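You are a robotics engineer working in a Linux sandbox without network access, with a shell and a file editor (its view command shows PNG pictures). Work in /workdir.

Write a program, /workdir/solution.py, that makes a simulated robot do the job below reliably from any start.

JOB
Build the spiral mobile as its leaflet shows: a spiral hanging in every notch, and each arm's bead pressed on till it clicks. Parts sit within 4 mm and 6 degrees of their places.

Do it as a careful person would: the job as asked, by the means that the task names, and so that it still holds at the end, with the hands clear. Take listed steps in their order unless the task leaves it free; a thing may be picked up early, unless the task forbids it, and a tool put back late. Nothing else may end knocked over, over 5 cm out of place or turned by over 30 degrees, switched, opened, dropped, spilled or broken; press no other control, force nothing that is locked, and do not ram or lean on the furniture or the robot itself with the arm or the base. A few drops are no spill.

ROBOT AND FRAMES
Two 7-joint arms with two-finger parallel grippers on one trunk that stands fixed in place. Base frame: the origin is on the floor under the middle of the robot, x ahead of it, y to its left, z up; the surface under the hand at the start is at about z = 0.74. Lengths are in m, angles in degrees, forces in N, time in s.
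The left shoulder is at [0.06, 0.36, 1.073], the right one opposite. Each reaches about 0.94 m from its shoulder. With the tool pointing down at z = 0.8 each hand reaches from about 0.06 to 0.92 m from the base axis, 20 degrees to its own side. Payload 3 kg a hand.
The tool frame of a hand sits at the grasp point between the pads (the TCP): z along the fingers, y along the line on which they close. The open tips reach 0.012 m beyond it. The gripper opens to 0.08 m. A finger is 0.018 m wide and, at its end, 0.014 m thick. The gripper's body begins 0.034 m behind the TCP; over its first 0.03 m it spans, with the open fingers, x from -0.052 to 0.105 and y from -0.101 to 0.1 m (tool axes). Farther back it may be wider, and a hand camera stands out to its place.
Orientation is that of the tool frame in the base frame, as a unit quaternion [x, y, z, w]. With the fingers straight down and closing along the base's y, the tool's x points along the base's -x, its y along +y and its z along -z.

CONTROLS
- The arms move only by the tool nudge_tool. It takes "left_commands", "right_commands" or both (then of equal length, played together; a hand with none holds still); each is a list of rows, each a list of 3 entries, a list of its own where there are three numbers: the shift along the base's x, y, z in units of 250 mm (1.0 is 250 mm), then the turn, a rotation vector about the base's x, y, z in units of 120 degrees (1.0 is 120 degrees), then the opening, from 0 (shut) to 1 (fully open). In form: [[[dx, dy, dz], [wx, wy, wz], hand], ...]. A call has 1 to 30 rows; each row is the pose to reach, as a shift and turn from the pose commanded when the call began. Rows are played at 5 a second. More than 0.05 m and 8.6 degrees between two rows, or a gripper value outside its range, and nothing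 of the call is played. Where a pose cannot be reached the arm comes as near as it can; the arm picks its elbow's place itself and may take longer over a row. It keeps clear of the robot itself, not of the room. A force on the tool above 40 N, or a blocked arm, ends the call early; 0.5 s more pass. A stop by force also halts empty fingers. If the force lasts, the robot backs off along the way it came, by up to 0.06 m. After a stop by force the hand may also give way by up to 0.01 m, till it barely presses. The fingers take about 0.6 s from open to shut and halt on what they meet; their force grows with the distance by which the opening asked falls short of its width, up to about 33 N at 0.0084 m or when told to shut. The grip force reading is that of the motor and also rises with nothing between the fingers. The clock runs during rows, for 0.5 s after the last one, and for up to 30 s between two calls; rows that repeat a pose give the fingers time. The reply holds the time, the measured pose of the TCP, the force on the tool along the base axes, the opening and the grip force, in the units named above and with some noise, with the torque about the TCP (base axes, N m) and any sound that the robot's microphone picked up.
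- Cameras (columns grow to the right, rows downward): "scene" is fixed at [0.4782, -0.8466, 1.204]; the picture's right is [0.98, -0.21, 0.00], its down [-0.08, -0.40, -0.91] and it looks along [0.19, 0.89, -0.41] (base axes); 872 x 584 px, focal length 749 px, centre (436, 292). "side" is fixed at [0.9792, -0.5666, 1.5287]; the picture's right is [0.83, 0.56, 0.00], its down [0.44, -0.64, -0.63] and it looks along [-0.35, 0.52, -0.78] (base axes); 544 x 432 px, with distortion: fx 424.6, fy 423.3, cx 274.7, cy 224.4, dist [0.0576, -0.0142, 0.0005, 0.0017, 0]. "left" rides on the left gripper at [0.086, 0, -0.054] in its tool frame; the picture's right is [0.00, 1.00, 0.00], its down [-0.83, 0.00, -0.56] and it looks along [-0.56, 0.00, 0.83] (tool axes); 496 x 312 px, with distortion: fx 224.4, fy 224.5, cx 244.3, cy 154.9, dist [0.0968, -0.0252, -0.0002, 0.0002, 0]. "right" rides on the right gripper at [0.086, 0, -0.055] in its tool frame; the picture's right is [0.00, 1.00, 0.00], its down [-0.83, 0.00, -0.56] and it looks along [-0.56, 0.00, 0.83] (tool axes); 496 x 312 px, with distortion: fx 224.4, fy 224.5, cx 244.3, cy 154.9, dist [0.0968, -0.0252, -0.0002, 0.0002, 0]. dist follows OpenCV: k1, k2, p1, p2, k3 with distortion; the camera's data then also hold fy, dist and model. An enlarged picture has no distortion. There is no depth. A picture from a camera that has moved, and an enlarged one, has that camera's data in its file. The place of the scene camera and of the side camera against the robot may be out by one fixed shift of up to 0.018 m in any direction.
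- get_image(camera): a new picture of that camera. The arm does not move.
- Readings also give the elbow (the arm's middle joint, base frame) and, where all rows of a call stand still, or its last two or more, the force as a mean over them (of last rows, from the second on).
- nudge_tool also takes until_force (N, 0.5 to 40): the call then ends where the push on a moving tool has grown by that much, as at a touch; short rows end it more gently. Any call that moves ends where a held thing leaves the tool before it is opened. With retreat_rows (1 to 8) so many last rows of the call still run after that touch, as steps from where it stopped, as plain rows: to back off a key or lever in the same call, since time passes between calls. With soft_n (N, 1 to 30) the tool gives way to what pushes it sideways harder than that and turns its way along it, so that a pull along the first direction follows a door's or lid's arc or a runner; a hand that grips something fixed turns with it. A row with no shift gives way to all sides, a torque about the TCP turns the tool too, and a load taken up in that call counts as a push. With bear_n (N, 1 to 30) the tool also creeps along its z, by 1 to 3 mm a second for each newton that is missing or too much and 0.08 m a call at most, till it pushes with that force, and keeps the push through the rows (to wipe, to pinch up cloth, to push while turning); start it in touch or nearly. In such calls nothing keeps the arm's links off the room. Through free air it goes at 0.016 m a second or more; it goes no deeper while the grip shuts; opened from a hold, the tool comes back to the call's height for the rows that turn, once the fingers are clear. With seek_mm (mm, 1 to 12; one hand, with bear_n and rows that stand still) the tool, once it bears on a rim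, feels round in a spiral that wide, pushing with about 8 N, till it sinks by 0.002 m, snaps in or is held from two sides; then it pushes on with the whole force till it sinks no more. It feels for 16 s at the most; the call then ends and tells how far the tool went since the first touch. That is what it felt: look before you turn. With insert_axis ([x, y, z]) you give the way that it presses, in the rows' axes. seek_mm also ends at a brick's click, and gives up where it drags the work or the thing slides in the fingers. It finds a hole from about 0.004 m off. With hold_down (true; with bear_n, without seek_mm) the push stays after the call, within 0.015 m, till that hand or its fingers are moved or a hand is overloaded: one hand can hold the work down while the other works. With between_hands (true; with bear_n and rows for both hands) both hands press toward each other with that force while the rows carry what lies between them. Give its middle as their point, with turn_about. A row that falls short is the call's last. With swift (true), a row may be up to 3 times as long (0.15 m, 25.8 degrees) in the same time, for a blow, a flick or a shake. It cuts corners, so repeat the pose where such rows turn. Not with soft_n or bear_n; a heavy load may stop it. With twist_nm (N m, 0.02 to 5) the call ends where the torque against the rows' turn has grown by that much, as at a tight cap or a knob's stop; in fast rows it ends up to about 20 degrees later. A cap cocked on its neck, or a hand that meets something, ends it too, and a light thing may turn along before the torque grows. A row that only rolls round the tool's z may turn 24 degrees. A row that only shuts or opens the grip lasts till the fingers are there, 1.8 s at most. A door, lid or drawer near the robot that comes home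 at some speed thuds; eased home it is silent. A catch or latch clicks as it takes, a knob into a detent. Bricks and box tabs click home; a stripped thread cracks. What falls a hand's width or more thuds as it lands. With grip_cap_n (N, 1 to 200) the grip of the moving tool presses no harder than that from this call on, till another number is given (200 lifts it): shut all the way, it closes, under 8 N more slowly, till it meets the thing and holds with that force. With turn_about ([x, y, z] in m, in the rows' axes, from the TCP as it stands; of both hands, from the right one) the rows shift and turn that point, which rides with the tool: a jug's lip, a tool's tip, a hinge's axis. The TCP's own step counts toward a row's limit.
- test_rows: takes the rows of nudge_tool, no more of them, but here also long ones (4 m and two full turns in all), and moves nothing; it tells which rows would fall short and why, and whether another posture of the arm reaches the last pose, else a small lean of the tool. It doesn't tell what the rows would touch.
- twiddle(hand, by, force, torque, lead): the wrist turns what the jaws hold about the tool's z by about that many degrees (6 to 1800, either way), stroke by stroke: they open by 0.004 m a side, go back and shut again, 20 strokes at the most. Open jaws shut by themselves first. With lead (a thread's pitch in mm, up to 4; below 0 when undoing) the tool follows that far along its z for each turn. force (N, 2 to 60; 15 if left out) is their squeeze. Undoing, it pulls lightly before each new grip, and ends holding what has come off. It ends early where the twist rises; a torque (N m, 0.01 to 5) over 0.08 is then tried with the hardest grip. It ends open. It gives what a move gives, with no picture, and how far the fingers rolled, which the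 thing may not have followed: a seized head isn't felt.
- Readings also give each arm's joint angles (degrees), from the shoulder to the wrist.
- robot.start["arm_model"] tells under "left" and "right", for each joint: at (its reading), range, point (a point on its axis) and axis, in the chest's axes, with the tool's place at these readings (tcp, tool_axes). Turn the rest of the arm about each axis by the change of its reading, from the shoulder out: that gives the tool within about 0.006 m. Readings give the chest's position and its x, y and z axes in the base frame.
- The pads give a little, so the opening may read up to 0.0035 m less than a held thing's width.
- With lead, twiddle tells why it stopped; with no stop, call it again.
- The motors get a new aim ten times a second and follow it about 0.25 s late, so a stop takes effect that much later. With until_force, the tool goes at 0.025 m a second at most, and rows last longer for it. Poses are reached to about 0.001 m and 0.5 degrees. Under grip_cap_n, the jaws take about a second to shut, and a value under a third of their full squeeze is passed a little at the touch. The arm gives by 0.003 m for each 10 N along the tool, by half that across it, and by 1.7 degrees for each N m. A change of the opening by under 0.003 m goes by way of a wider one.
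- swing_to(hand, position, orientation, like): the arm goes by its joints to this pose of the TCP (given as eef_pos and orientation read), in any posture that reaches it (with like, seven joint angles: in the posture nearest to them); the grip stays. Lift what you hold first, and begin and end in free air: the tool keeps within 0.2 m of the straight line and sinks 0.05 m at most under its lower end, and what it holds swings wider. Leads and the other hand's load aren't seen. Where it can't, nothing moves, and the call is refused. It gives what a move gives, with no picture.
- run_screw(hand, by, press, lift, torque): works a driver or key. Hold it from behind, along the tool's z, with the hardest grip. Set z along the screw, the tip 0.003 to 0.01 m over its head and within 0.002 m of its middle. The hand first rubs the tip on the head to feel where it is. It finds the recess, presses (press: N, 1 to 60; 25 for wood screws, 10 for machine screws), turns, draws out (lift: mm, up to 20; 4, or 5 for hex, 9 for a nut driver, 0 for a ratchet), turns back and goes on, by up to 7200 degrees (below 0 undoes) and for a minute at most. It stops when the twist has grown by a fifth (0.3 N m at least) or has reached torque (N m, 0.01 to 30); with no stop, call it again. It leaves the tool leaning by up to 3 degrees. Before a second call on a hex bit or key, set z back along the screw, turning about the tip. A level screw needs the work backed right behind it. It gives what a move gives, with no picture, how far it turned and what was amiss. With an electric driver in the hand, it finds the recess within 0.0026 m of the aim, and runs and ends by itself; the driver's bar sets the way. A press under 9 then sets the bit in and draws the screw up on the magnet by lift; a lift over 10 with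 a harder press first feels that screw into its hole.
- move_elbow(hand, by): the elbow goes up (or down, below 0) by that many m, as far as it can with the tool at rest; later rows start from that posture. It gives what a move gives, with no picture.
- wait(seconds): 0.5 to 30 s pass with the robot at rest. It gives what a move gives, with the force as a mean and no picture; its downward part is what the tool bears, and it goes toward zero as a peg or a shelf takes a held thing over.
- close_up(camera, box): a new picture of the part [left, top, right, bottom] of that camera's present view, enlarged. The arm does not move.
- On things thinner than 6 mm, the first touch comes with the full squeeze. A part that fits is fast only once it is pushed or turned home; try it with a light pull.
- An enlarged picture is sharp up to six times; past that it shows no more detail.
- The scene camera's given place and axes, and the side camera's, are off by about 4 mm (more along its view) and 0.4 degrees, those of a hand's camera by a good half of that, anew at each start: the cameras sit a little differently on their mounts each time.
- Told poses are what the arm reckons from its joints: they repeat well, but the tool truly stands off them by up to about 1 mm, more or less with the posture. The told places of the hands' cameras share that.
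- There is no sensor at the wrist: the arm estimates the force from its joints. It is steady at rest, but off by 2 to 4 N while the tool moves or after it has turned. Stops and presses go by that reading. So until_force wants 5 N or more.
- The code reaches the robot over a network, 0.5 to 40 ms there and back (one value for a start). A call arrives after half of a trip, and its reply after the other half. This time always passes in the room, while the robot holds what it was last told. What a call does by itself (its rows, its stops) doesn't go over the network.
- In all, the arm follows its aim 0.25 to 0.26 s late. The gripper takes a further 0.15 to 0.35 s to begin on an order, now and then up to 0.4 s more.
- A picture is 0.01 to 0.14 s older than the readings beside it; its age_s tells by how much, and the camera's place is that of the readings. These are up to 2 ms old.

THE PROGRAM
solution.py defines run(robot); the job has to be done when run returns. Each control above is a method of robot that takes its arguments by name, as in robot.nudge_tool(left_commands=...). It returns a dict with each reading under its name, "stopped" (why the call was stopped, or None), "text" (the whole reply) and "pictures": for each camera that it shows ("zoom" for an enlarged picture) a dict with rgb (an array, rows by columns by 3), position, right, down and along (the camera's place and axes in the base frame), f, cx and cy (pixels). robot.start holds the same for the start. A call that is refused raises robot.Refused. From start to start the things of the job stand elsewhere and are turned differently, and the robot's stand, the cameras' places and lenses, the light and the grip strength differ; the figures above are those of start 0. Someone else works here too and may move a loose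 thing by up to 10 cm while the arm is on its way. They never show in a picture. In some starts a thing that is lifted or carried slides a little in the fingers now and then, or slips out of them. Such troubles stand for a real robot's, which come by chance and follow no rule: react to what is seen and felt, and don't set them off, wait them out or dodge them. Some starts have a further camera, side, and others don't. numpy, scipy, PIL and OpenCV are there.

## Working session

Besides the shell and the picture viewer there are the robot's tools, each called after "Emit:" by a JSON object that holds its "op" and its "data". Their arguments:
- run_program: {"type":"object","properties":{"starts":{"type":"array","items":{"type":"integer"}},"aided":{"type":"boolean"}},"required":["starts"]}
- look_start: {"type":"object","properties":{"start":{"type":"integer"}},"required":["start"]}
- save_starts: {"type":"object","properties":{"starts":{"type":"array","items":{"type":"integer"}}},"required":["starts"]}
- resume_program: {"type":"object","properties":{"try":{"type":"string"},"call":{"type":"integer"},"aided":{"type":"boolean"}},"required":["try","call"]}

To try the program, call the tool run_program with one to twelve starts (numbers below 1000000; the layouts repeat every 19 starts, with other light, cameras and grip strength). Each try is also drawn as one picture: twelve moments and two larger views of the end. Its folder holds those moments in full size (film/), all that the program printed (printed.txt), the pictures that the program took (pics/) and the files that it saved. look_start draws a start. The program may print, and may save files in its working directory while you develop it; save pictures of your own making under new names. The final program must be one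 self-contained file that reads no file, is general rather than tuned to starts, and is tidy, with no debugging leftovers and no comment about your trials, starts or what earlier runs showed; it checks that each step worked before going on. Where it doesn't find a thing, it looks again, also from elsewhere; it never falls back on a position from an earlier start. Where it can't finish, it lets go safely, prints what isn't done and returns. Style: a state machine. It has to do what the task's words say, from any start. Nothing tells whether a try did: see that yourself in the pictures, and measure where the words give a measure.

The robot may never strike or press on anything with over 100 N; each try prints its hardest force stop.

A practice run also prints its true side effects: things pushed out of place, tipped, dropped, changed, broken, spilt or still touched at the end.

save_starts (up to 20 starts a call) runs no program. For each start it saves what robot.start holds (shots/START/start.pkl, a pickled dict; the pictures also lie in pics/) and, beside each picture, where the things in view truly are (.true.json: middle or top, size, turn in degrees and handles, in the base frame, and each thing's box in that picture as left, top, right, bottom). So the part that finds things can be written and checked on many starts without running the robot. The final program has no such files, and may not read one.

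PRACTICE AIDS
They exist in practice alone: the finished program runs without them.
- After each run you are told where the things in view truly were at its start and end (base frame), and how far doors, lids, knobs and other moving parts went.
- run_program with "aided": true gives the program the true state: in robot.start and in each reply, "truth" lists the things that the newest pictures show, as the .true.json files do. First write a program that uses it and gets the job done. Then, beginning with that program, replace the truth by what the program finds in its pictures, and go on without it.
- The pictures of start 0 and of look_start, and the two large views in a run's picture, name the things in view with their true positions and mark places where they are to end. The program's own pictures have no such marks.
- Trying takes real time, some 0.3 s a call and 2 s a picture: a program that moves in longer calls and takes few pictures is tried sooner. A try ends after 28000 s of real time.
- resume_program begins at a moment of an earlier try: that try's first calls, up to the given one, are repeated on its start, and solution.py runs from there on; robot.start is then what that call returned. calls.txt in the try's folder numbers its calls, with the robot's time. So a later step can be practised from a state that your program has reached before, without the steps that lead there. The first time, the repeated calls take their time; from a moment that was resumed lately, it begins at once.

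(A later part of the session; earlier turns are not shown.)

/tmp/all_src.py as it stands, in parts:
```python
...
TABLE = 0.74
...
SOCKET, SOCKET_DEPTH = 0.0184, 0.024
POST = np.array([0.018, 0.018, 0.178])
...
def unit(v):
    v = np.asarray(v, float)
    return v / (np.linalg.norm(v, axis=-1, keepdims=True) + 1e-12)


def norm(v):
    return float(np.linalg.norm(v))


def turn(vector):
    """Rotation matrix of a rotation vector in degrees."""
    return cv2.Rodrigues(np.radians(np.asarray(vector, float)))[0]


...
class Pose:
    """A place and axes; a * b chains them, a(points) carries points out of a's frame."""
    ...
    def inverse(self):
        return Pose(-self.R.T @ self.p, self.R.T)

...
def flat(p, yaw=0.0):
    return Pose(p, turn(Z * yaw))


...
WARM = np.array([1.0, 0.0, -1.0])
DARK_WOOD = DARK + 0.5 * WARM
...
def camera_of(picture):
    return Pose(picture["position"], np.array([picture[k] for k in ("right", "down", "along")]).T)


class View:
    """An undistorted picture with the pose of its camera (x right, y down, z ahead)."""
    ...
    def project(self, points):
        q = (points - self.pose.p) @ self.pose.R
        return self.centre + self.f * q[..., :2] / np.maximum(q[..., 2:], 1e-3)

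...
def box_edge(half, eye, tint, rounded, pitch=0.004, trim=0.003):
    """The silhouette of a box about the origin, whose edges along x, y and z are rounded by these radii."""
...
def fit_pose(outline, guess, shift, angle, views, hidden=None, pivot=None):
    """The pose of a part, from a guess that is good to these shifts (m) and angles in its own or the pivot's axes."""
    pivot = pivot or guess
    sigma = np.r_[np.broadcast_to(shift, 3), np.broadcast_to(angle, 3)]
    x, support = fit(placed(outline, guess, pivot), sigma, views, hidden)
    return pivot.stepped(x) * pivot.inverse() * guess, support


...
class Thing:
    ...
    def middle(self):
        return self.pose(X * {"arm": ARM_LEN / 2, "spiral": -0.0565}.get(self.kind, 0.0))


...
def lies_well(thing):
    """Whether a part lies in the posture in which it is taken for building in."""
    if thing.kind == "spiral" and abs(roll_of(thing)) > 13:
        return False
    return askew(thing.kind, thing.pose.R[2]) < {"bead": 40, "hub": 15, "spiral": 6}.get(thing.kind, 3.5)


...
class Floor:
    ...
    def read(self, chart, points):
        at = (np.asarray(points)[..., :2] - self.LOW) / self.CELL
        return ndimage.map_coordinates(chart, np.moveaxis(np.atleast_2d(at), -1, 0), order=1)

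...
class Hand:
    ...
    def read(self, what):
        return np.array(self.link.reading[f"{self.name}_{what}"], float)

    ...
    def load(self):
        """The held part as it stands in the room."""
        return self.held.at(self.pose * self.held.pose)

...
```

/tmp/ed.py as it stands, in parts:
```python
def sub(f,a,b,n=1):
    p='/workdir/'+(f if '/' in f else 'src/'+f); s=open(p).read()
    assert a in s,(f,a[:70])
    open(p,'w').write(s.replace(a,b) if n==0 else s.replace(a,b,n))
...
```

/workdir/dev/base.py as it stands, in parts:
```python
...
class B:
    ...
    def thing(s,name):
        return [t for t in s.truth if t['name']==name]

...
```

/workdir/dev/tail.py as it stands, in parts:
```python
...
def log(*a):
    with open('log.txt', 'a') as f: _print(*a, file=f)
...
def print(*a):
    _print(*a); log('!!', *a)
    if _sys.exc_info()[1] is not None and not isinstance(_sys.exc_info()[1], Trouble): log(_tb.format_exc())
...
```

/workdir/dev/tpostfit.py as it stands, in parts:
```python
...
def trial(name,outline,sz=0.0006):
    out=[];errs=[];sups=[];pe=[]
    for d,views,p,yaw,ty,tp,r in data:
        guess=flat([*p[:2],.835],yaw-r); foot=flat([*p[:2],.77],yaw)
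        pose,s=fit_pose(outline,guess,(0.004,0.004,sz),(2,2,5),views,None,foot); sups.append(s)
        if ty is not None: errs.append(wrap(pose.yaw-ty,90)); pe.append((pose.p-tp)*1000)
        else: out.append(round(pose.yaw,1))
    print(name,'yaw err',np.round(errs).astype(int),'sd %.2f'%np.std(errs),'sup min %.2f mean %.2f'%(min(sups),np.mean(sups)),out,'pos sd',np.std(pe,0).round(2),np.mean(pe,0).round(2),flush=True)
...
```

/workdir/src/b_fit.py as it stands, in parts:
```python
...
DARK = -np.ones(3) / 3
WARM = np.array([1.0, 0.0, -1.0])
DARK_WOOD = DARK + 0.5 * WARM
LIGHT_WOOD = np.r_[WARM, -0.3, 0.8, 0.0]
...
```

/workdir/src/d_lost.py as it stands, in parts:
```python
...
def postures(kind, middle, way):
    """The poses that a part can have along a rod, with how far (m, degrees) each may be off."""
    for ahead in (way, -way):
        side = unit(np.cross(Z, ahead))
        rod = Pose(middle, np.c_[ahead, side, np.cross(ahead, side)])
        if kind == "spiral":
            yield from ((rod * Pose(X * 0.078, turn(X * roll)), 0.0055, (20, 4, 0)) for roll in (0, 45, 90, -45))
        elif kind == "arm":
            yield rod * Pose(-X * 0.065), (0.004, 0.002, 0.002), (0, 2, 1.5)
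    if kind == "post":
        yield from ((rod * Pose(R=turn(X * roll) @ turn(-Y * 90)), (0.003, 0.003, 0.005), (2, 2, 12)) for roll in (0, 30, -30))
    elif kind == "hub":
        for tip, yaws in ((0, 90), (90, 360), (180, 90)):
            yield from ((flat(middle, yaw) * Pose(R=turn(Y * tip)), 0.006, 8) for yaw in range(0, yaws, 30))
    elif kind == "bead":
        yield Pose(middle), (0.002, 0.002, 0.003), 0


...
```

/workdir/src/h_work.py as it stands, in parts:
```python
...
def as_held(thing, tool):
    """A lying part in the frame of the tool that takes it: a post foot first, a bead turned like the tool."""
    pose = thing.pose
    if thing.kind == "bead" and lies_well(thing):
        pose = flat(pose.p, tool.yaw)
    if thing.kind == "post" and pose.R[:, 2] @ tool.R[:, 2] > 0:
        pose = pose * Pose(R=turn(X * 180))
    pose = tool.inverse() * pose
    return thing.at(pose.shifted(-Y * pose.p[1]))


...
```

```bash
cd /workdir && sed -n 1,215p src/e_plan.py; cat dev/tpostfit.py; cat dev/tex.py
```

```text
# ---------------------------------------------------------------- reach and clearance

def balls(points, radius):
    points = np.atleast_2d(points)
    return np.c_[points, np.broadcast_to(radius, len(points))]


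def carried(pose, body):
    return np.c_[pose(body[:, :3]), body[:, 3]]


def gap_between(a, b):
    if not len(a) or not len(b):
        return 1.0
    return float(np.min(distance.cdist(a[:, :3], b[:, :3]) - a[:, 3:] - b[:, 3]))


# The forearm bulges toward the other arm. Its balls: back from the wrist, to that side, radius.
FOREARM = np.array([[0, 0, 0.058], [0, 0.045, 0.058], [0, 0.08, 0.056], [0.05, 0.085, 0.048], [0.10, 0.075, 0.046],
                    [0.15, 0.06, 0.052], [0.20, 0.02, 0.062], [0.25, 0, 0.06], [0.30, 0, 0.06]])
WRIST = np.vstack([balls(np.outer(np.linspace(-0.135, -0.28, 5), Z), 0.051), balls(corners((0,), (-0.068, 0.068), (-0.122,)), 0.026)])
PALM = np.vstack([balls(corners((0,), np.linspace(-0.075, 0.075, 5), (-0.06, -0.08)), 0.034),
                  balls([[0.092, 0, -0.064], [0.06, 0, -0.085], [-0.03, 0, -0.083]], 0.026)])


class Chain:
    """The joints of one arm, from the robot's own model."""

    def __init__(self, model, chest):
        self.at, self.limits = np.array(model["at"]), np.array(model["range"])
        self.points, self.axes = chest(model["point"]), unit(model["axis"]) @ chest.R.T
        self.tool = chest * Pose(model["tcp"], np.array(model["tool_axes"]).T)
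        self.shoulder = self.points[0]
        self.back = np.sign(self.axes[4] @ (self.points[3] - self.points[4]))
        self.inward = -np.sign(self.shoulder[1] * self.axes[1, 1])

    def forward(self, q):
        """The tool's pose, and a point and the axis of each joint."""
        R, p, points, axes = np.eye(3), np.zeros(3), np.empty((7, 3)), np.empty((7, 3))
        for k in range(7):
            points[k], axes[k] = R @ self.points[k] + p, R @ self.axes[k]
            R = R @ turn(self.axes[k] * (q[k] - self.at[k]))
            p = points[k] - R @ self.points[k]
        return Pose(p, R) * self.tool, points, axes

    def links(self, q):
        """The tool's pose, and balls that cover the arm from the shoulder to the wrist."""
        tool, points, axes = self.forward(q)
        forearm = points[4] + FOREARM[:, :2] @ [self.back * axes[4], self.inward * axes[5]]
        return tool, np.vstack([balls(np.linspace(points[0], points[2], 5), 0.075),
                                balls(points[3] + np.outer((-0.055, 0, 0.055), axes[3]), 0.065),
                                balls(forearm, FOREARM[:, 2]), balls((points[4] + tool(-Z * 0.207)) / 2, 0.054)])

    def body(self, q, opening):
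        """Balls that cover the arm and its hand."""
        tool, links = self.links(q)
        fingers = balls(corners((0,), np.array([-1, 1]) * (opening / 2 + 0.01), (0, -0.02)), 0.017)
        return np.vstack([links, carried(tool, np.vstack([WRIST, PALM, fingers]))])

    def margin(self, q):
        """How many degrees a posture keeps from the joints' limits and from a stretched elbow."""
        return min(np.min(q - self.limits[:, 0]), np.min(self.limits[:, 1] - q), q[3] - 40)

    def solve(self, goal, q, settle=0):
        """The posture near q that reaches the goal, or None. Settling steps ease it away from the limits."""
        middle, half = self.limits.mean(1), np.ptp(self.limits, axis=1) / 2
        for k in range(settle + 25):
            tool, points, axes = self.forward(q)
            error = np.r_[goal.p - tool.p, 0.3 * np.radians(turn_of(goal.R @ tool.R.T))]
            if k >= settle and norm(error) < 3e-4:
                return q if self.margin(q) > 6 else None
            J = np.vstack([np.cross(axes, tool.p - points).T, 0.3 * axes.T])
            inverse = J.T @ np.linalg.inv(J @ J.T + 2e-4 * np.eye(6))
            ease = -(k < settle) * (0.3 * ((q - middle) / half) ** 7 + 0.003 * np.eye(7)[2] * q[2])
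            step = inverse @ error + ease - inverse @ (J @ ease)
            q = np.clip(q + np.degrees(step) * min(1, 0.35 / (np.abs(step).max() + 1e-9)), *self.limits.T)
        return None

    def swung(self, q):
        """This posture, and then those for the same tool pose with the elbow ever further out."""
        goal = self.forward(q)[0]
        for _ in range(6):
            yield q
            tool, points, axes = self.forward(q)
            free = np.linalg.svd(np.vstack([np.cross(axes, tool.p - points).T, axes.T]))[2][-1]
            out = np.cross(Z, goal.p - self.shoulder) * self.shoulder[1]
            q = self.solve(goal, q + 15 * free * np.sign((self.forward(q + free)[1][3] - points[3]) @ out))
            if q is None:
                return

    def posture(self, goal, *then):
        """A posture for the goal, elbow up, from which the further poses are reached too; or None."""
        flange = goal(-Z * 0.207) - self.shoulder
        if norm(flange) > 0.8:
            return None
        best, best_merit = None, -1e9
        for twist, bend in ((0, 55), (-100, 70), (100, 70)):
            q = np.array([azimuth_of(flange) * self.axes[0, 2], 20, 0, 110, twist, bend, 0.0])
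            tool, _, axes = self.forward(q)
            q[6] = np.clip(wrap(turn_of(goal.R @ tool.R.T) @ axes[6] + 45) - 45, *(self.limits[6] + [10, -10]))
            path = [self.solve(goal, q, 14)]
            for pose in then:
                path.append(None if path[-1] is None else self.solve(pose, path[-1]))
            if path[-1] is not None:
                merit = min(min(self.margin(q), 30, np.hypot(q[5], 0.3 * q[4])) for q in path) - abs(path[0][2]) / 10
                if merit > best_merit:
                    best, best_merit = path[0], merit
            if best_merit > 12 or (twist == 0 and goal.R[2, 2] < -0.95):
                break
        return best


def block(xs, ys, zs, pitch=0.0):
    low, high = np.sort([xs, ys, zs], axis=1).T
    return (low + high) / 2, (high - low) / 2, turn(Y * pitch)


HAND_BLOCKS = [block((-0.023, 0.023), (-0.101, 0.101), (-0.050, -0.034)),
               block((-0.031, 0.031), (-0.103, 0.103), (-0.105, -0.050)),
               block((-0.053, 0.0), (-0.04, 0.04), (-0.104, -0.062)),
               block((0.083, 0.103), (-0.013, 0.013), (-0.078, -0.050), -45),
               block((0.027, 0.088), (-0.007, 0.007), (-0.0925, -0.0805), -26)]


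FINGER = np.array([[0.0, 0.0145, -0.008, 0.012], [0.007, 0.0175, -0.013, -0.008], [0.007, 0.0205, -0.02, -0.013],
                   [0.007, 0.0235, -0.027, -0.02], [0.007, 0.027, -0.034, -0.027]])


def hand_gap(tool, opening, obstacles):
    """The least distance from a hand, with its camera and wrist, to the obstacles' balls and the table."""
    gap = min(tool(middle)[2] - np.abs(tool.R[2] @ R) @ half for middle, half, R in HAND_BLOCKS) - TABLE
    local = carried(tool.inverse(), obstacles)
    local = local[np.linalg.norm(local[:, :3] + Z * 0.14, axis=1) - local[:, 3] < 0.25]
    if not len(local):
        return min(gap, 0.1)
    for middle, half, R in HAND_BLOCKS:
        outside = np.maximum(np.abs((local[:, :3] - middle) @ R) - half, 0)
        gap = min(gap, np.min(np.linalg.norm(outside, axis=1) - local[:, 3]))
    x, y, z = np.abs(local[:, :1]), np.abs(local[:, 1:2]) - opening / 2, local[:, 2:3]
    outside = np.sqrt(np.maximum(x - 0.0095, 0) ** 2 + (y - np.clip(y, *FINGER.T[:2])) ** 2 + (z - np.clip(z, *FINGER.T[2:])) ** 2)
    return min(gap, np.min(outside - local[:, 3:]), gap_between(WRIST, local))


def links_gap(links, obstacles):
    """The same for the arm from the elbow on, less a margin for its own choice of posture."""
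    links = links[5:]
    return min(gap_between(links, obstacles), np.min(links[:, 2] - links[:, 3]) - TABLE) - 0.006


SIGNS = corners((-1, 0, 1), (-1, 0, 1), (-1, 0, 1))
BODIES = {
    "foot": np.vstack([balls(around(-Z * 0.008, r, n), 0.008) for r, n in ((0.063, 40), (0.04, 16))]
                      + [balls(around(-Z * 0.022, 0.063, 40), 0.008)]),
    "post": balls(np.linspace(-Z * 0.08, Z * 0.08, 17), 0.0115),
    "hub": np.vstack([balls(SIGNS * (HUB / 2 - 0.006), 0.007), balls(np.zeros(3), 0.022)]),
    "arm": balls(np.linspace(X * 0.003, X * 0.117, 20), 0.0045),
    "spiral": np.vstack([balls(np.linspace(-X * (COIL_FROM + 0.012), -X * (COIL_TO - 0.012), 9), COIL_R + 0.0005),
                         balls(around(np.zeros(3), RING_R, 10), 0.004)]),
    "bead": balls(np.zeros(3), BEAD_R),
    "leaflet": balls(np.array([Y * y + CARD_UP * up + X * 0.008 for y in np.linspace(-0.2, 0.2, 21)
                               for up in np.linspace(0.005, CARD_HIGH - 0.01, 16)]), 0.011),
}


def body_of(things):
    return np.vstack([np.zeros((0, 4))] + [carried(thing.pose, BODIES[thing.kind]) for thing in things])


class Mobile:
    """What is built so far. Arm k sticks out of the hub's face at the hub's yaw + 90 k degrees."""

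    def __init__(self, foot):
        self.foot, self.post, self.hub = foot, None, None
        self.arms, self.spirals, self.beads = set(), set(), set()

    def turned(self, yaw):
        """How it would stand, upright, with the hub at this yaw."""
        mobile = Mobile(flat(self.foot.p, yaw))
        mobile.post = mobile.seat_of_post()
        mobile.hub = mobile.seat_of_hub()
        mobile.arms, mobile.spirals, mobile.beads = self.arms, self.spirals, self.beads
        return mobile

    def when_due(self, kind, place, yaw):
        """How it will stand at that place when it is the turn of a part of this kind."""
        mobile = Mobile(flat(place)).turned(yaw)
        if kind in ("spiral", "bead"):
            mobile.arms, mobile.spirals = set(range(4)), set(product(range(4), NOTCH))
        if kind == "hub":
            mobile.hub = None
        return self if kind == "post" else mobile

    def stand(self, post):
        """Takes in where the post was seen; the foot is under it."""
        self.post, self.foot = post, flat([*post(Z * (SOCKET_DEPTH - POST[2]) / 2)[:2], self.foot.p[2]], post.yaw)

    def settle(self, hub):
        """Takes in where the hub was seen; the post leans to it."""
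        self.hub = hub
        self.post = Pose(self.seat_of_post().p + (hub.p - self.foot.p) * [0.5, 0.5, 0], hub.R)

    def seat_of_post(self):
        return self.foot * Pose(Z * (POST[2] / 2 - SOCKET_DEPTH))

    def seat_of_hub(self):
        return self.post * Pose(Z * (POST[2] / 2 - HUB_DEPTH + HUB[2] / 2))

    def seat_of_arm(self, k, droop=0.0):
        bottom = Pose(X * (HUB[0] / 2 - BORE_DEPTH) + Z * BORE_UP, turn(Y * droop))
        return self.hub * flat((0, 0, 0), 90 * k) * bottom * flat(X * ARM_LEN, 180)

    def arm(self, k):
        return self.seat_of_arm(k, 2.5)

    def parts(self):
import sys,glob,re,json,os; exec(open('/workdir/dev/lib.py').read())
data=[]
for L in sorted(glob.glob('/workdir/runs/0*/log.txt')):
    lines=open(L).read().split('\n'); d=os.path.dirname(L)
    mounts=[[float(x) for x in re.findall(r'-?\d+\.\d*',l)] for l in lines if l.startswith('   mount')]
    zs=sorted(glob.glob(d+'/pics/*_zoom.json'),key=lambda f:int(os.path.basename(f).split('_')[0]))
    if len(mounts)<2: continue
    m=mounts[1]; mount=Pose(np.array(m[:3])/1000,turn(m[3:6])); white=np.array(m[6:9])
    for i,l in enumerate(lines):
        g=re.match(r'   fit \d+ set_hub\S* sup=(\S+) p=\[(.*?)\] yaw=(\S+) d=\[(.*?)\] r=\[(.*?)\](.*)',l)
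        if not g: continue
        n=int(re.match(r'\[(\d+)\]',lines[i-1]).group(1))
        calls=[c for c in open(d+'/calls.txt') if re.match(r'\s*\d',c)]
        k=sum('close_up' in c for c in calls[:n+1])
        if len(zs)<k: continue
        views=[]
        for f in zs[k-2:k]:
            j=json.load(open(f)); j['rgb']=cv2.imread(f[:-4]+'png')[...,::-1].astype('f4'); v=View(j,camera_of(j)*mount,white); views.append(v)
        p=np.array(g.group(2).split(),float); t=re.search(r'yaw=(\S+)',g.group(6)); e=re.search(r'err=\[(.*?)\]',g.group(6))
        if max(norm(v.pose.p-p) for v in views)>.3: continue
        data.append((d[14:],views,p,float(g.group(3)),t and float(t.group(1)),e and p-np.array(e.group(1).split(),float)/1000,float(g.group(5).split()[2])))
def trial(name,outline,sz=0.0006):
    out=[];errs=[];sups=[];pe=[]
    for d,views,p,yaw,ty,tp,r in data:
        guess=flat([*p[:2],.835],yaw-r); foot=flat([*p[:2],.77],yaw)
        pose,s=fit_pose(outline,guess,(0.004,0.004,sz),(2,2,5),views,None,foot); sups.append(s)
        if ty is not None: errs.append(wrap(pose.yaw-ty,90)); pe.append((pose.p-tp)*1000)
        else: out.append(round(pose.yaw,1))
    print(name,'yaw err',np.round(errs).astype(int),'sd %.2f'%np.std(errs),'sup min %.2f mean %.2f'%(min(sups),np.mean(sups)),out,'pos sd',np.std(pe,0).round(2),np.mean(pe,0).round(2),flush=True)
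def mk(r,rl,pitch,ptop):
    def o(eye):
        a=box_edge(POST/2,eye,DARK_WOOD,(r,r,rl),pitch,0.002); b=box_edge(POST/2,eye,DARK_WOOD,(r,r,rl),ptop,0.002)
        rows=np.vstack([a[np.abs(a[:,5])>.5],b[np.abs(b[:,5])<.5]])
        rows[rows[:, 2] < SOCKET_DEPTH + 0.002 - POST[2] / 2, 15] = False
        return rows
    return o
if __name__=='__main__':
    print(len(data)); trial('old',standing_post_outline)
    for a in ((.002,.0005,.005,.005),(.002,.0005,.008,.001),(.002,.0015,.008,.001),(.003,.0015,.008,.001),(.003,.0005,.008,.001),(.002,.0025,.008,.001)): trial(a,mk(*a))
    trial('sz',mk(.002,.0015,.008,.001),.0015)
# tex.py glob : scores of the fallen-part finder on saved examine views
import sys,glob; exec(open('/workdir/dev/lib.py').read())
def unpack(d):
    v=View.__new__(View); v.rgb=d['rgb'].astype('f4'); v.pose=Pose(d['p'],d['R']); v.f=d['f']; v.centre=d['c']; v.covered=d['covered']; v.screens=d['screens']; v.size=np.array(v.rgb.shape[1::-1],float); v.tool=Pose(*d['tool']); v.smooth=cv2.GaussianBlur(v.rgb,(0,0),1.0); return v
if __name__=='__main__':
  for f in sorted(sum([glob.glob('/workdir/runs/'+g) for g in sys.argv[1:]],[])):
    d=pickle.load(open(f,'rb')); views=[unpack(v) for v in d['views']]; *c,k=d['name'].split(); part=Thing(k,Pose(),*c); out=[]
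    for score,middle,way in find_rods(views,part,lambda p:np.linalg.norm((p-d['at'])[:,:2],axis=1)<RODS[k][0]+.045):
        pose,sup=max([part.at(g).fitted(s,a,views) for g,s,a in postures(k,middle,way)],key=lambda x:x[1])
        out.append(f'{score:.2f}/{sup:.2f}')
        if len(out)>2: break
    print(f[14:],d['name'],*out)
```

```bash
cd /workdir && cat > dev/tlying.py <<'EOF'
import sys,glob,re,json,os; exec(open('/workdir/dev/lib.py').read())
data=[]
for L in sorted(glob.glob('/workdir/runs/03[7-9]*/log.txt')+glob.glob('/workdir/runs/04*/log.txt')):
    lines=open(L).read().split('\n'); d=os.path.dirname(L)
    mounts=[[float(x) for x in re.findall(r'-?\d+\.\d*',l)] for l in lines if l.startswith('   mount')]
    zs=sorted(glob.glob(d+'/pics/*_zoom.json'),key=lambda f:int(os.path.basename(f).split('_')[0]))
    if len(mounts)<2: continue
    m=mounts[1]; mount=Pose(np.array(m[:3])/1000,turn(m[3:6])); white=np.array(m[6:9])
    calls=[c for c in open(d+'/calls.txt') if re.match(r'\s*\d',c)]
    for i,l in enumerate(lines):
        g=re.match(r'   fit (\d+) close_in<take<fetch<set_post sup=(\S+) p=\[(.*?)\] yaw=(\S+)',l)
        if not g: continue
        n=int(re.match(r'\[(\d+)\]',lines[i-1]).group(1))
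        k=sum('close_up' in c for c in calls[:n+2])
        if len(zs)<k: continue
        f=zs[k-1]; j=json.load(open(f)); j['rgb']=cv2.imread(f[:-4]+'png')[...,::-1].astype('f4'); v=View(j,camera_of(j)*mount,white)
        p=np.array(g.group(3).split(),float)
        if norm(v.pose.p-p)>.3: continue
        a=unit(v.pose.R[:,1]*[1,1,0]); s=np.cross(Z,a)
        data.append((d[14:]+':'+g.group(1),v,Pose([*p[:2],.749],np.c_[Z,np.cross(a,Z),a]),float(g.group(2))))
if __name__=='__main__':
    ims=[]
    for name,v,pose,sup in data:
        out=[]
        for r in (.0005,.0015,.0025,.0035):
            o=lambda eye: box_edge(POST/2,eye,DARK_WOOD,(r,r,.0005),.005,.002)
            q,s=fit_pose(o,pose,(0,.002,.002),(1.5,0,0),[v]); out.append(f'{s:.2f}')
        for w in (-.001,-.0005,.0005):
            o=lambda eye: box_edge(POST/2+[w,w,0],eye,DARK_WOOD,(.0025,.0025,.0005),.005,.002)
            q,s=fit_pose(o,pose,(0,.002,.002),(1.5,0,0),[v]); out.append(f'w{s:.2f}')
        u=v.project(q.p).astype(int); prof=(v.rgb[u[1]-3:u[1]+3,u[0]-24:u[0]+25:2].mean((0,2))).astype(int)
        print(name,sup,*out,*prof)
EOF
python3 dev/tlying.py
```

```text
037_start58:2 0.98 0.88 0.99 0.99 0.99 w0.47 w0.59 w0.91 79 75 72 67 63 53 51 54 55 56 53 52 50 49 47 47 47 48 48 44 64 67 78 90 99
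037_start61:3 0.73 0.73 0.74 0.74 0.65 w0.50 w0.50 w0.76 62 58 55 49 45 46 48 52 51 51 51 50 49 48 47 45 46 45 45 45 47 68 69 75 81
038_start65:6 0.84 0.84 0.80 0.77 0.76 w0.35 w0.57 w0.76 78 72 70 66 63 50 43 46 45 44 46 46 46 47 52 53 53 53 55 53 55 55 60 63 69
038_start67:4 0.6 0.53 0.52 0.62 0.63 w0.63 w0.62 w0.59 84 79 72 65 63 45 47 46 47 46 47 48 48 51 52 52 54 52 52 56 27 35 43 50 54
038_start67:7 0.58 0.59 0.59 0.59 0.63 w0.60 w0.56 w0.55 89 84 75 71 71 37 41 41 41 41 41 42 43 45 46 47 47 45 44 45 23 25 33 36 41
038_start76:3 0.99 0.99 0.99 0.99 1.00 w0.55 w0.69 w0.99 74 70 64 58 54 44 45 45 45 45 45 46 47 49 50 52 53 53 53 52 56 64 67 71 75
038_start76:6 0.95 0.92 0.92 0.90 0.92 w0.41 w0.53 w0.81 64 60 55 50 46 45 46 46 45 46 46 47 48 50 51 52 54 54 54 53 54 67 70 73 78
038_start78:6 0.59 0.59 0.59 0.55 0.53 w0.52 w0.50 w0.60 80 74 62 56 54 37 38 37 38 38 38 39 39 41 43 44 44 43 42 43 18 24 31 35 40
038_start78:9 0.6 0.53 0.55 0.55 0.44 w0.45 w0.44 w0.50 67 65 57 56 54 35 37 37 36 37 36 38 38 40 40 42 41 41 40 38 18 23 28 33 38
039_start60:4 0.53 0.64 0.59 0.55 0.53 w0.57 w0.57 w0.72 58 55 51 46 40 37 51 51 51 51 53 53 50 49 48 46 46 47 46 45 60 71 72 82 88
039_start62:5 0.64 0.64 0.64 0.64 0.64 w0.58 w0.56 w0.56 81 78 72 69 54 43 43 43 42 43 43 45 46 48 49 50 50 49 49 46 40 44 53 58 63
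039_start63:3 0.64 0.57 0.64 0.63 0.55 w0.56 w0.62 w0.67 91 86 78 74 66 43 42 43 42 44 43 43 43 47 48 50 49 50 50 49 41 39 41 48 53
039_start64:3 0.37 0.44 0.44 0.44 0.43 w0.54 w0.34 w0.51 81 77 72 75 61 49 48 46 50 46 49 49 52 52 55 55 54 56 53 53 43 43 47 54 61
039_start64:6 0.49 0.37 0.37 0.41 0.47 w0.51 w0.53 w0.54 75 72 69 70 61 43 45 45 44 46 47 47 48 50 50 51 51 51 48 51 43 41 45 49 55
039_start64:11 0.74 0.54 0.59 0.59 0.59 w0.58 w0.56 w0.55 88 81 75 67 44 46 45 44 44 45 47 49 49 51 53 52 50 50 48 34 28 36 40 43 49
039_start64:16 0.84 0.36 0.32 0.47 0.31 w0.49 w0.36 w0.50 93 89 84 82 57 47 47 47 47 47 47 48 52 53 52 53 53 52 51 46 26 32 37 42 46
039_start64:19 0.54 0.54 0.59 0.59 0.59 w0.60 w0.56 w0.60 98 92 84 80 70 49 48 48 49 45 49 51 53 53 50 54 54 56 53 54 32 30 34 39 44
039_start66:4 0.53 0.54 0.54 0.60 0.59 w0.59 w0.56 w0.51 113 104 96 88 86 56 56 55 55 55 56 56 58 59 62 62 64 61 60 61 36 34 38 45 50
039_start66:7 0.71 0.69 0.71 0.69 0.71 w0.59 w0.69 w0.69 97 90 85 78 72 49 51 51 51 50 52 52 53 54 56 57 57 58 55 56 47 46 49 56 60
039_start66:10 0.68 0.69 0.68 0.69 0.67 w0.58 w0.64 w0.63 108 99 94 91 90 51 53 54 54 53 53 55 55 58 60 62 60 61 61 61 50 51 52 59 63
039_start68:4 0.59 0.59 0.59 0.59 0.59 w0.59 w0.62 w0.59 100 96 89 89 77 52 52 52 52 52 53 54 55 57 59 60 60 60 59 59 44 49 55 61 68
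039_start68:7 0.62 0.63 0.63 0.60 0.57 w0.50 w0.65 w0.62 91 84 80 77 61 46 46 47 47 47 47 48 49 51 53 53 53 52 53 53 41 44 47 53 57
```

```bash
cd /workdir && sed -n 215,431p src/e_plan.py
```

```text
    def parts(self):
        parts = [Thing(kind, pose) for kind, pose in (("foot", self.foot), ("post", self.post), ("hub", self.hub)) if pose]
        parts += [Thing("arm", self.arm(k)) for k in self.arms]
        parts += [Thing("spiral", hanging(self.arm(k), NOTCH[notch]), COLOURS[k] if notch == "outer" else "orange")
                  for k, notch in self.spirals]
        return parts + [Thing("bead", bead_seat(self.arm(k)), COLOURS[k]) for k in self.beads]


def hanging(arm, along, drop=RING_R - RING_TUBE - NOTCH_R):
    """The pose of a spiral whose ring is around the arm, so far from its tip and so far under its axis."""
    inward = heading(arm.yaw)
    return Pose(arm(X * along) - Z * drop, np.c_[Z, np.cross(-inward, Z), -inward])


def bead_seat(arm):
    return arm * Pose(X * (PIN_LEN - BEAD_LIES), np.c_[Z, Y, -X])


def lowest(R):
    """The height of the TCP at which the tips of a tool with these axes just clear the table."""
    return TABLE + 0.001 + np.abs(R[2]) @ [0.008, 0.02, 0.0125]


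def askew(kind, up):
    """By how many degrees a part is tipped, given the room's upward direction in its own axes."""
    if kind in ("bead", "hub"):
        return np.degrees(np.arccos(np.clip(up[..., 2], -1, 1)))
    return np.degrees(np.abs(np.arcsin(np.clip(up[..., 2 if kind == "post" else 0], -1, 1))))


def roll_of(spiral):
    return wrap(np.degrees(np.arctan2(*spiral.pose.R[2, 1:])), 180)


def lies_well(thing):
    """Whether a part lies in the posture in which it is taken for building in."""
    if thing.kind == "spiral" and abs(roll_of(thing)) > 13:
        return False
    return askew(thing.kind, thing.pose.R[2]) < {"bead": 40, "hub": 15, "spiral": 6}.get(thing.kind, 3.5)


def righting(thing, R):
    """The turn of a tool with these axes that best rights the part in its fingers, and the tip that remains."""
    tilts, start = np.radians(np.arange(-18, 55, 2)), np.arcsin(R[2, 0])
    ups = np.c_[np.sin(tilts), 0 * tilts, -np.cos(tilts)] @ R.T @ thing.pose.R
    left = np.maximum(askew(thing.kind, ups), 20 if thing.kind in ("bead", "hub") else 0)
    best = np.argmin(left + np.abs(tilts - start))
    return turn(R[:, 1] * np.degrees(tilts[best] - start)), left[best]


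def grasps(thing, for_use):
    """Ways to take a lying part, best first, as (tool pose, openings): to build it in, or merely to move it."""
    pose, yaw, well, ways = thing.pose, thing.pose.yaw, lies_well(thing), []

    def add(point, azimuths, tilts, ahead, openings, cost=0.0, rise=0.0):
        for azimuth, tilt in product(azimuths, tilts):
            R = lean(azimuth, tilt, ahead)
            height = max(point[2] + rise, lowest(R))
            back = heading(azimuth) * (height - point[2]) / 2 * (tilt > 36)
            effort = cost + abs(tilt - tilts[0]) / 10 + abs(wrap(azimuth)) / 150
            effort += 0 if well else max(righting(thing, R)[1], 35 * (thing.kind in ("bead", "hub"))) / 3
            ways.append((effort, Pose([*(point - back)[:2], height], R), openings))

    if for_use and not well:
        return []
    if thing.kind == "post":
        for along, shift in product((pose.R[:, 2], -pose.R[:, 2]), (0.0, -0.015, 0.015, -0.03)):
            point, azimuths = pose.p + along * shift, [azimuth_of(along)]
            if for_use:
                add(point, azimuths, (35, 28, 20), True, (0.04, 0.03), abs(shift) * 60)
            else:
                add(point, azimuths, (0, 10, 18), False, (0.04, 0.03), abs(shift) * 60)
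                add(point + along * shift, azimuths, (0, 20), True, (0.04, 0.03), abs(shift) * 120 + 2)
    elif thing.kind == "hub":
        azimuths = [azimuth_of(side) + 90 * way for side in pose.R.T[:2] if abs(side[2]) < 0.5 for way in (1, -1)]
        add(pose.p, azimuths, (0, 8, 15, 22), False, (0.078, 0.068), 0.0, 0.009)
        add(pose.p, azimuths, (0, 8, 15, 22) if well else (20, 36, 52), True, (0.078, 0.068), 1.0, 0.009 * well)
    elif thing.kind == "arm":
        tilts = (15, 8, 0, 20) if well and pose.p[2] > TABLE + ARM_LIES / 2 else (0, 8)
        add(pose(X * 0.0505), [yaw], tilts, False, (0.024, 0.018), rise=0.0025)
        for along, ahead in () if for_use else product((0.06, 0.045, 0.085, 0.1, 0.018, 0.113), (False, True)):
            add(pose(X * along), [yaw, yaw + 180], (0, 15, 30)[:2 + ahead], ahead, (0.024, 0.018, 0.014),
                1 + abs(along - 0.06) * 60 + ahead, 0.0035)
    elif thing.kind == "spiral":
        if for_use:
            add(pose(-X * 0.045), [yaw], (0, 5, 10), True, (0.046, 0.04, 0.035))
        for back, ahead in () if for_use else product((0.07, 0.09, 0.05, 0.11, 0.122), (True, False)):
            add(pose(-X * back), [yaw, yaw + 180], (0, 10, 20, 28, 45)[:4 + ahead], ahead, (0.046, 0.04, 0.035),
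                abs(back - 0.07) * 30 + 0.5 * (not ahead))
    else:
        add(pose.p, np.arange(0, 360, 30), (0,), True, (0.04, 0.03))
        add(pose.p, np.arange(0, 360, 30), (0, 8, 15), False, (0.04, 0.03), 0.3)
        if not for_use:
            add(pose.p, np.arange(-120, 121, 15), (22, 30, 42, 52), True, (0.04, 0.03, 0.025), 2.5)
    return [way[1:] for way in sorted(ways, key=lambda way: way[0])]


def backed(tool, far):
    """The tool on its way to or from a grasp: above it, or behind it if it leans much."""
    return tool.shifted(far * (Z if tool.R[2, 2] < -0.8 else -tool.R[:, 2]))


HOVER = 0.11
Grasp = namedtuple("Grasp", "tool opening posture gap")


def check_grasp(chain, tool, openings, obstacles, least=0.002, posture=None):
    """The grasp with its clearance, if the hand gets straight to it, in the given posture or any; else None."""
    gaps = [hand_gap(tool, opening, obstacles) for opening in openings]
    opening, gap = next(way for way in zip(openings, gaps) if way[1] > min(0.004, max(gaps) - 0.001))
    hover = backed(tool, HOVER)
    for height in np.arange(0.02, 0.22, 0.02):
        if gap < least:
            return None
        gap = min(gap, hand_gap(backed(tool, height), opening, obstacles))
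    first = chain.posture(hover, tool) if posture is None else chain.solve(hover, posture)
    if first is None or gap < least:
        return None
    best, best_gap = None, least
    for q in chain.swung(first) if posture is None else [first]:
        low = chain.solve(tool, q)
        if low is None or best_gap > 0.02:
            break
        arm_gap = min(links_gap(chain.links(between)[1], obstacles) for between in np.linspace(low, q, 3))
        if arm_gap > best_gap:
            best, best_gap = q, arm_gap
    return None if best is None else Grasp(tool, opening, best, min(gap, best_gap))


def best_grasp(chain, thing, for_use, obstacles, accept=lambda tool: True):
    """The first grasp with ample clearance, or else the clearest one."""
    best = None
    for tool, openings in grasps(thing, for_use):
        grasp = check_grasp(chain, tool, openings, obstacles, best.gap + 0.002 if best else 0.002)
        if grasp and accept(tool):
            best = grasp
            if best.gap > 0.006:
                break
    return best


class Floor:
    """A map of where the table is bare, apart from the mobile's own parts."""
    CELL, LOW = 0.005, np.array([0.3, -0.7])

    def __init__(self):
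        self.grid = corners(0.3 + self.CELL * np.arange(150), -0.7 + self.CELL * np.arange(280), (TABLE,))
        self.bare = np.zeros(len(self.grid), bool)
        self.distance = self.from_edge = None

    def add(self, classes):
        seen = classes.view.shows(self.grid, 2) & (np.linalg.norm(self.grid - classes.view.pose.p, axis=1) < 0.6)
        at = np.rint(classes.view.project(self.grid[seen])).astype(int)
        self.bare[seen] |= (classes.grey & (classes.value > 0.4))[at[:, 1], at[:, 0]]

    def finish(self, things, foot, leaflet):
        bare = self.bare.copy()
        for x, y, z, radius in body_of([thing for thing in things if thing.pose.p[2] < TABLE + ARM_LIES - 0.002 or thing.kind == "hub"]):
            bare |= np.hypot(self.grid[:, 0] - x, self.grid[:, 1] - y) < radius + 0.008 + 0.6 * (z - TABLE)
        bare |= np.linalg.norm((self.grid - foot.p)[:, :2], axis=1) < FOOT_R
        if leaflet:
            local = leaflet.pose.inverse()(self.grid)
            bare &= (local[:, 0] < 0) | (np.abs(local[:, 1]) > CARD_HALF)
        bare = ndimage.binary_closing(bare.reshape(150, 280), np.ones((2, 2)))
        self.distance, self.from_edge = (ndimage.distance_transform_edt(np.pad(mask, 1))[1:-1, 1:-1] * self.CELL
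                                         for mask in (bare, ndimage.binary_fill_holes(bare)))

    def read(self, chart, points):
        at = (np.asarray(points)[..., :2] - self.LOW) / self.CELL
        return ndimage.map_coordinates(chart, np.moveaxis(np.atleast_2d(at), -1, 0), order=1)

    def room(self, points):
        """The distance from these points to the table's edge or to the nearest foreign thing."""
        return self.read(self.distance, points)

    def inland(self, points):
        return self.read(self.from_edge, points)


def off_path(points, a, b):
    """The level distances of points from the straight way between a and b."""
    points, a, way = np.atleast_2d(points)[:, :2], a[:2], (b - a)[:2]
    share = np.clip((points - a) @ way / (way @ way + 1e-9), 0, 1)
    return np.linalg.norm(points - a - np.outer(share, way), axis=1)


def room_to_take(thing, places):
    """How far these places are from the hand and wrist that take a part, beyond what the mobile needs there."""
    grip, side, needed = {"spiral": (-0.045, 1, 0.175), "arm": (0.05, -1, 0.155), "bead": (0, 1, 0.165),
                          "hub": (0, -1, 0.125), "post": (0, -1, 0)}[thing.kind]
    grip = thing.pose(X * grip)
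    return off_path(places, grip, grip + 0.09 * unit([0.06, 0.36 * side, grip[2]] - grip)) - needed


def in_the_way(thing, start, place, margin=0.0):
    """Whether a part lies where the foot is drawn along, or too near the mobile to be picked up later."""
    body = body_of([thing])
    return np.min(off_path(body, start, place) - body[:, 3]) < FOOT_R + 0.008 + margin or room_to_take(thing, place)[0] < margin


def choose_place(chain, floor, things, foot, leaflet):
    """Where the mobile is best built: in reach, over the table, and clear of the parts that are still to be picked."""
    places = corners(np.arange(0.57, 0.78, 0.01), np.arange(-0.22, 0.16, 0.01), (foot.p[2],))
    places = places[np.linalg.norm((places - chain.shoulder)[:, :2], axis=1) < 0.735]
    room = floor.room(np.linspace(foot.p, places, 12))
    cost = 3 * np.linalg.norm(places - foot.p, axis=1)
    cost += 100 * ((room.min(0) < np.minimum(FOOT_R + 0.005, room[0] - 0.003)) | (room[-1] < FOOT_R + 0.015))
    cost += 4 * np.mean([floor.room(places - X * back) < 0.01 for back in np.arange(0.12, 0.2, 0.01)], 0)
    if leaflet:
        cost += 100 * np.maximum(0, 0.14 + leaflet.pose.inverse()(places)[:, 0])
    for thing in things:
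        if thing.kind != "post":
            moving = {"bead": 0.4, "hub": 0.7, "spiral": 3.0, "arm": 20.0}[thing.kind]
            cramped = {"spiral": 1 - room_to_take(thing, places) / 0.06, "arm": 1 - room_to_take(thing, places) / 0.03}.get(thing.kind, 0)
            cost += np.where([in_the_way(thing, foot.p, place) for place in places], moving, 1.5 * np.maximum(cramped, 0) ** 2)
    return places[np.argmin(cost)]
```

```bash
cd /workdir && cat > /tmp/t1.py <<'EOF'
import sys; sys.argv=['x']; __name__='m'
exec(open('/workdir/dev/tlying.py').read())
for tint in (DARK_WOOD, np.r_[DARK_WOOD,WARM], np.r_[DARK_WOOD,1.5*WARM], np.r_[DARK_WOOD,2*WARM], np.r_[DARK_WOOD,3*WARM]):
  for r in (.0015,.0025):
    o=lambda eye: box_edge(POST/2,eye,tint,(r,r,.0005),.005,.002)
    res=[fit_pose(o,pose,(0,.002,.002),(1.5,0,0),[v]) for name,v,pose,sup in data]
    s=np.array([x[1] for x in res]); d=np.array([(x[0].p-pose.p)@pose.R[:,1] for x,(n,v,pose,sup) in zip(res,data)])*1000
    print(np.round(tint,1),r,'min %.2f mean %.2f'%(s.min(),s.mean()),np.round(s*10).astype(int), 'shift %.2f %.2f'%(d.mean(),d.std()))
exec(open('/workdir/dev/tpostfit.py').read())
def mk2(tint):
    def o(eye):
        rows=box_edge(POST/2,eye,tint,(.0025,.0025,.0005),(.001,.001,.008),.002)
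        rows[rows[:, 2] < SOCKET_DEPTH + 0.002 - POST[2] / 2, 15] = False
        return rows
    return o
for t in (DARK_WOOD,np.r_[DARK_WOOD,1.5*WARM]): trial('',mk2(t))
EOF
python3 /tmp/t1.py 2>&1 | cut -c1-330
```

```text
[ 0.2 -0.3 -0.8] 0.0015 min 0.32 mean 0.64 [10  7  8  5  6 10  9  6  5  6  6  6  4  4  6  3  6  5  7  7  6  6] shift 0.04 0.45
[ 0.2 -0.3 -0.8] 0.0025 min 0.41 mean 0.65 [10  7  8  6  6 10  9  6  5  5  6  6  4  4  6  5  6  6  7  7  6  6] shift 0.10 0.56
[ 0.2 -0.3 -0.8  1.   0.  -1. ] 0.0015 min 0.91 mean 0.98 [10 10  9  9 10 10 10 10 10 10 10 10 10 10 10 10 10  9 10 10 10 10] shift 0.12 0.64
[ 0.2 -0.3 -0.8  1.   0.  -1. ] 0.0025 min 0.91 mean 0.99 [10 10  9 10 10 10 10 10 10  9 10 10 10 10 10 10 10 10 10 10 10 10] shift 0.12 0.64
[ 0.2 -0.3 -0.8  1.5  0.  -1.5] 0.0015 min 0.91 mean 0.99 [10 10 10  9 10 10 10 10 10 10 10 10 10 10 10 10 10  9 10 10 10 10] shift 0.11 0.64
[ 0.2 -0.3 -0.8  1.5  0.  -1.5] 0.0025 min 0.91 mean 0.99 [10 10 10 10 10 10 10 10 10  9 10  9 10 10 10 10 10 10 10 10 10 10] shift 0.11 0.64
[ 0.2 -0.3 -0.8  2.   0.  -2. ] 0.0015 min 0.91 mean 0.99 [10 10 10  9 10 10 10 10 10 10 10 10 10 10 10  9 10  9 10 10 10 10] shift 0.09 0.64
[ 0.2 -0.3 -0.8  2.   0.  -2. ] 0.0025 min 0.91 mean 0.99 [10 10 10 10 10 10 10 10 10  9 10 10 10 10 10 10 10 10 10 10 10 10] shift 0.09 0.64
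[ 0.2 -0.3 -0.8  3.   0.  -3. ] 0.0015 min 0.90 mean 0.99 [10 10 10  9 10 10 10 10 10 10 10 10 10 10 10 10 10  9 10 10 10 10] shift 0.08 0.63
[ 0.2 -0.3 -0.8  3.   0.  -3. ] 0.0025 min 0.90 mean 0.98 [10 10 10 10 10 10 10 10 10  9 10 10 10 10 10 10 10  9 10 10 10 10] shift 0.08 0.63
 yaw err [ 0  0  0  0 -1  0  0  0  0  0  0  0 -1  0 -1  0 -1] sd 0.30 sup min 0.70 mean 0.88 [57.3, 55.2, -23.1, -1.3, -6.0, 5.8, 51.7, 10.2, -2.1, -9.6, -2.1, 11.4, 87.7] pos sd [0.65 0.49 0.45] [-0.52 -0.5  -0.1 ]
 yaw err [ 0  0  0  0  0  0  0  0  0  0  1  0 -1  0 -1  0 -1] sd 0.34 sup min 0.75 mean 0.94 [57.2, 55.2, -23.1, -1.2, -6.0, 5.8, 51.8, 10.3, -2.0, -9.5, -2.1, 11.4, 87.7] pos sd [0.62 0.49 0.45] [-0.42 -0.33 -0.09]
```

```bash
cd /workdir && grep -n "DARK_WOOD" src/*.py | cut -c1-140; cat > /tmp/e.py <<'EOF'
exec(open('/workdir/dev/ed.py').read())
sub('src/b_fit.py','DARK_WOOD = DARK + 0.5 * WARM','DARK_WOOD = np.r_[DARK + 0.5 * WARM, WARM]')
sub('src/d_lost.py','''        yield from ((rod * Pose(R=turn(X * roll) @ turn(-Y * 90)), (0.003, 0.003, 0.005), (2, 2, 12)) for roll in (0, 30, -30))
''','''        propped = middle[2] > TABLE + 0.014
        for roll in (0, 30, -30) if propped else (0,):
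            yield rod * Pose(R=turn(X * roll) @ turn(-Y * 90)), (0.003, 0.003, 0.005), (2, 2, 12 * propped)
''')
sub('src/h_work.py','''    """A lying part in the frame of the tool that takes it: a post foot first, a bead turned like the tool."""
    pose = thing.pose
    if thing.kind == "bead" and lies_well(thing):
        pose = flat(pose.p, tool.yaw)
    if thing.kind == "post" and pose.R[:, 2] @ tool.R[:, 2] > 0:
        pose = pose * Pose(R=turn(X * 180))
    pose = tool.inverse() * pose
''','''    """A lying part in the frame of the tool that takes it: a post foot first, a bead turned like the tool."""
    pose = tool.inverse() * (flat(thing.pose.p, tool.yaw) if thing.kind == "bead" and lies_well(thing) else thing.pose)
    if thing.kind == "post":
        axis = unit(pose.R[:, 2] * [1, 0, 1]) * (-1 if pose.R[2, 2] > 0 else 1)
        pose = Pose(pose.p, np.c_[np.cross(Y, axis), Y, axis])
''')
EOF
python3 /tmp/e.py; grep -n "^!!\|EXAM\|^== " runs/039_start68/log.txt | awk -F: '$1>480 && $1<800' | cut -c1-190 | head -60
```

```text
src/b_fit.py:6:DARK_WOOD = DARK + 0.5 * WARM
src/c_shapes.py:36:    return box_edge(POST / 2, eye, DARK_WOOD, (0.0025, 0.0025, 0.0005), pitch, 0.002)
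494:== take ['left', 'orange spiral', True] real=480
506:== turn_to [0] real=492
520:== put_back ['left'] real=506
529:!! Trouble with the inner spirals: something lies where the orange spiral was to go.
530:== hang_inner [2] real=516
531:== turn_to [0] real=516
560:== put_back ['left'] real=547
569:!! Trouble with the inner spirals: something lies where the orange spiral was to go.
570:== hang_inner [2] real=557
571:== turn_to [0] real=557
601:== put_back ['left'] real=588
609:!! Trouble with the inner spirals: something lies where the orange spiral was to go.
610:== let_go [] real=597
611:== put_back ['left'] real=597
617:!! While letting go: something lies where the orange spiral was to go.
618:== put_back ['left'] real=602
623:!! While letting go: something lies where the orange spiral was to go.
624:== put_back ['left'] real=606
629:!! While letting go: something lies where the orange spiral was to go.
630:== hang_inner [2] real=610
631:== turn_to [0] real=610
660:== put_back ['left'] real=639
669:!! Trouble with the inner spirals: something lies where the orange spiral was to go.
670:== hang_inner [2] real=649
671:== turn_to [0] real=649
700:== put_back ['left'] real=680
709:!! Trouble with the inner spirals: something lies where the orange spiral was to go.
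710:== hang_inner [2] real=690
711:== turn_to [0] real=690
740:== put_back ['left'] real=720
749:!! Trouble with the inner spirals: something lies where the orange spiral was to go.
750:== let_go [] real=730
751:== put_back ['left'] real=730
758:== search ['orange spiral'] real=738
765:   EXAM 104 orange spiral views=3: [0.506 0.304 0.753] yaw=19 askew=1 roll=-1
766:== hang_inner [2] real=750
767:== take ['left', 'orange spiral', True] real=750
776:== turn_to [0] real=758
```

```bash
cd /workdir && sed -n '494,529p;560,569p;750,757p' runs/039_start68/log.txt | grep -v "swing [lr]\|glide" | sed 's/ q=\[[^]]*\] / /' | cut -c1-190; sed -n 520,560p runs/039_start68/log.txt | grep -o "fit [0-9]* inspect" | head -3; sed -n 494,520p runs/039_start68/log.txt | grep -o "fit [0-9]* [a-z_]*" | tr '\n' ' '
```

```text
== take ['left', 'orange spiral', True] real=480
[459] t=662 nudge l grip<take<fetch<hang p=[0.46, 0.4694, 1.1003] F=[-2.2, 4.8, 9.5] o=0.0801  
   fit 75 close_in<take<fetch<hang sup=0.95 p=[0.5645 0.3245 0.7538] yaw=18.7 d=[-0.  -0.3 -0.2] r=[ 0.2 -0.7  0. ] 
[464] t=669 nudge l grip<take<fetch<hang p=[0.5226, 0.3097, 0.8638] F=[0.0, 5.0, 7.8] o=0.0458  
[465] t=670 nudge l step<go<take<fetch p=[0.5219, 0.3101, 0.8131] F=[-0.7, 3.3, 7.0] o=0.0458  
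[466] t=673 nudge l step<go<take<fetch p=[0.5223, 0.3099, 0.7538] F=[-0.2, 1.5, 0.6] o=0.0458  
[467] t=675 nudge l grip<take<fetch<hang p=[0.5224, 0.3099, 0.7537] F=[1.2, 1.9, 1.3] o=0.0269  
[468] t=676 nudge l step<go<leaving<take p=[0.5219, 0.3094, 0.8033] F=[0.8, 1.6, 0.0] o=0.0269  
== turn_to [0] real=492
[469] t=679 nudge l step<travel<travel<come_to_arm p=[0.522, 0.3095, 0.9236] F=[-0.2, 2.0, -1.5] o=0.0269  
[476] t=691 nudge l step<go<view_arm<come_to_arm p=[0.4908, 0.0516, 0.9186] F=[1.4, -4.0, -5.7] o=0.0269  
[478] t=692 nudge l step<go<view_arm<come_to_arm p=[0.493, -0.0691, 0.9187] F=[3.5, -1.2, -4.9] o=0.0269  
   fit 76 view_arm<come_to_arm<hang<hang_inner sup=0.89 p=[ 0.5379 -0.0064  0.9297] yaw=0.7 d=[1.2 1.2 1.1] r=[-0.   0.3 -0.1] 
[480] t=694 nudge l step<go<come_to_arm<hang p=[0.4717, -0.0084, 0.9184] F=[1.4, -2.7, -5.6] o=0.0269  
   fit 77 inspect<come_to_arm<hang<hang_inner sup=0.22 p=[ 0.4752 -0.0073  0.9656] yaw=21.7 d=[ 2.5 -1.2  3.4] r=[-3.6 -3.1 -1.4] 
   fit 78 inspect<come_to_arm<hang<hang_inner sup=0.20 p=[ 0.4907 -0.0118  0.9583] yaw=-20.3 d=[-4.8  3.5 18.9] r=[  0.4 -12.9   4.4] 
== put_back ['left'] real=506
[486] t=705 nudge l step<go<lay_down<put_back p=[0.5233, 0.3097, 0.8401] F=[-1.9, 0.7, 0.9] o=0.0266 stopped in row 2 (left hand): the force on the tool changed by as much as was asked; the 
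[487] t=706 nudge l step<go<leaving<lay_down p=[0.5215, 0.3096, 0.8639] F=[1.0, 0.9, -0.2] o=0.0266  
   trouble in put_back something lies where the orange spiral was to go
   trouble in hang_inner something lies where the orange spiral was to go
!! Trouble with the inner spirals: something lies where the orange spiral was to go.
== put_back ['left'] real=547
[520] t=754 nudge l step<go<lay_down<put_back p=[0.5228, 0.3103, 0.8394] F=[-0.1, 0.0, 0.4] o=0.0266 stopped in row 2 (left hand): the force on the tool changed by as much as was asked; the 
[521] t=755 nudge l step<go<leaving<lay_down p=[0.5221, 0.3096, 0.8639] F=[-0.9, 1.1, -1.1] o=0.0266  
   trouble in put_back something lies where the orange spiral was to go
   trouble in hang_inner something lies where the orange spiral was to go
!! Trouble with the inner spirals: something lies where the orange spiral was to go.
== let_go [] real=730
== put_back ['left'] real=730
[669] t=976 nudge l step<go<lay_down<put_back p=[0.5216, 0.3098, 0.7678] F=[1.2, 1.6, -1.0] o=0.0266 stopped in row 5 (left hand): the force on the tool changed by as much as was asked; the 
[670] t=977 nudge l grip<lay_down<put_back<let_go p=[0.5215, 0.3098, 0.7677] F=[0.1, -0.4, -2.0] o=0.0455  
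[671] t=979 nudge l step<go<leaving<lay_down p=[0.5225, 0.3098, 0.8637] F=[0.1, 2.0, -0.6] o=0.0455  
fit 82 inspect
fit 83 inspect
fit 75 close_in fit 76 view_arm fit 77 inspect fit 78 inspect 
```

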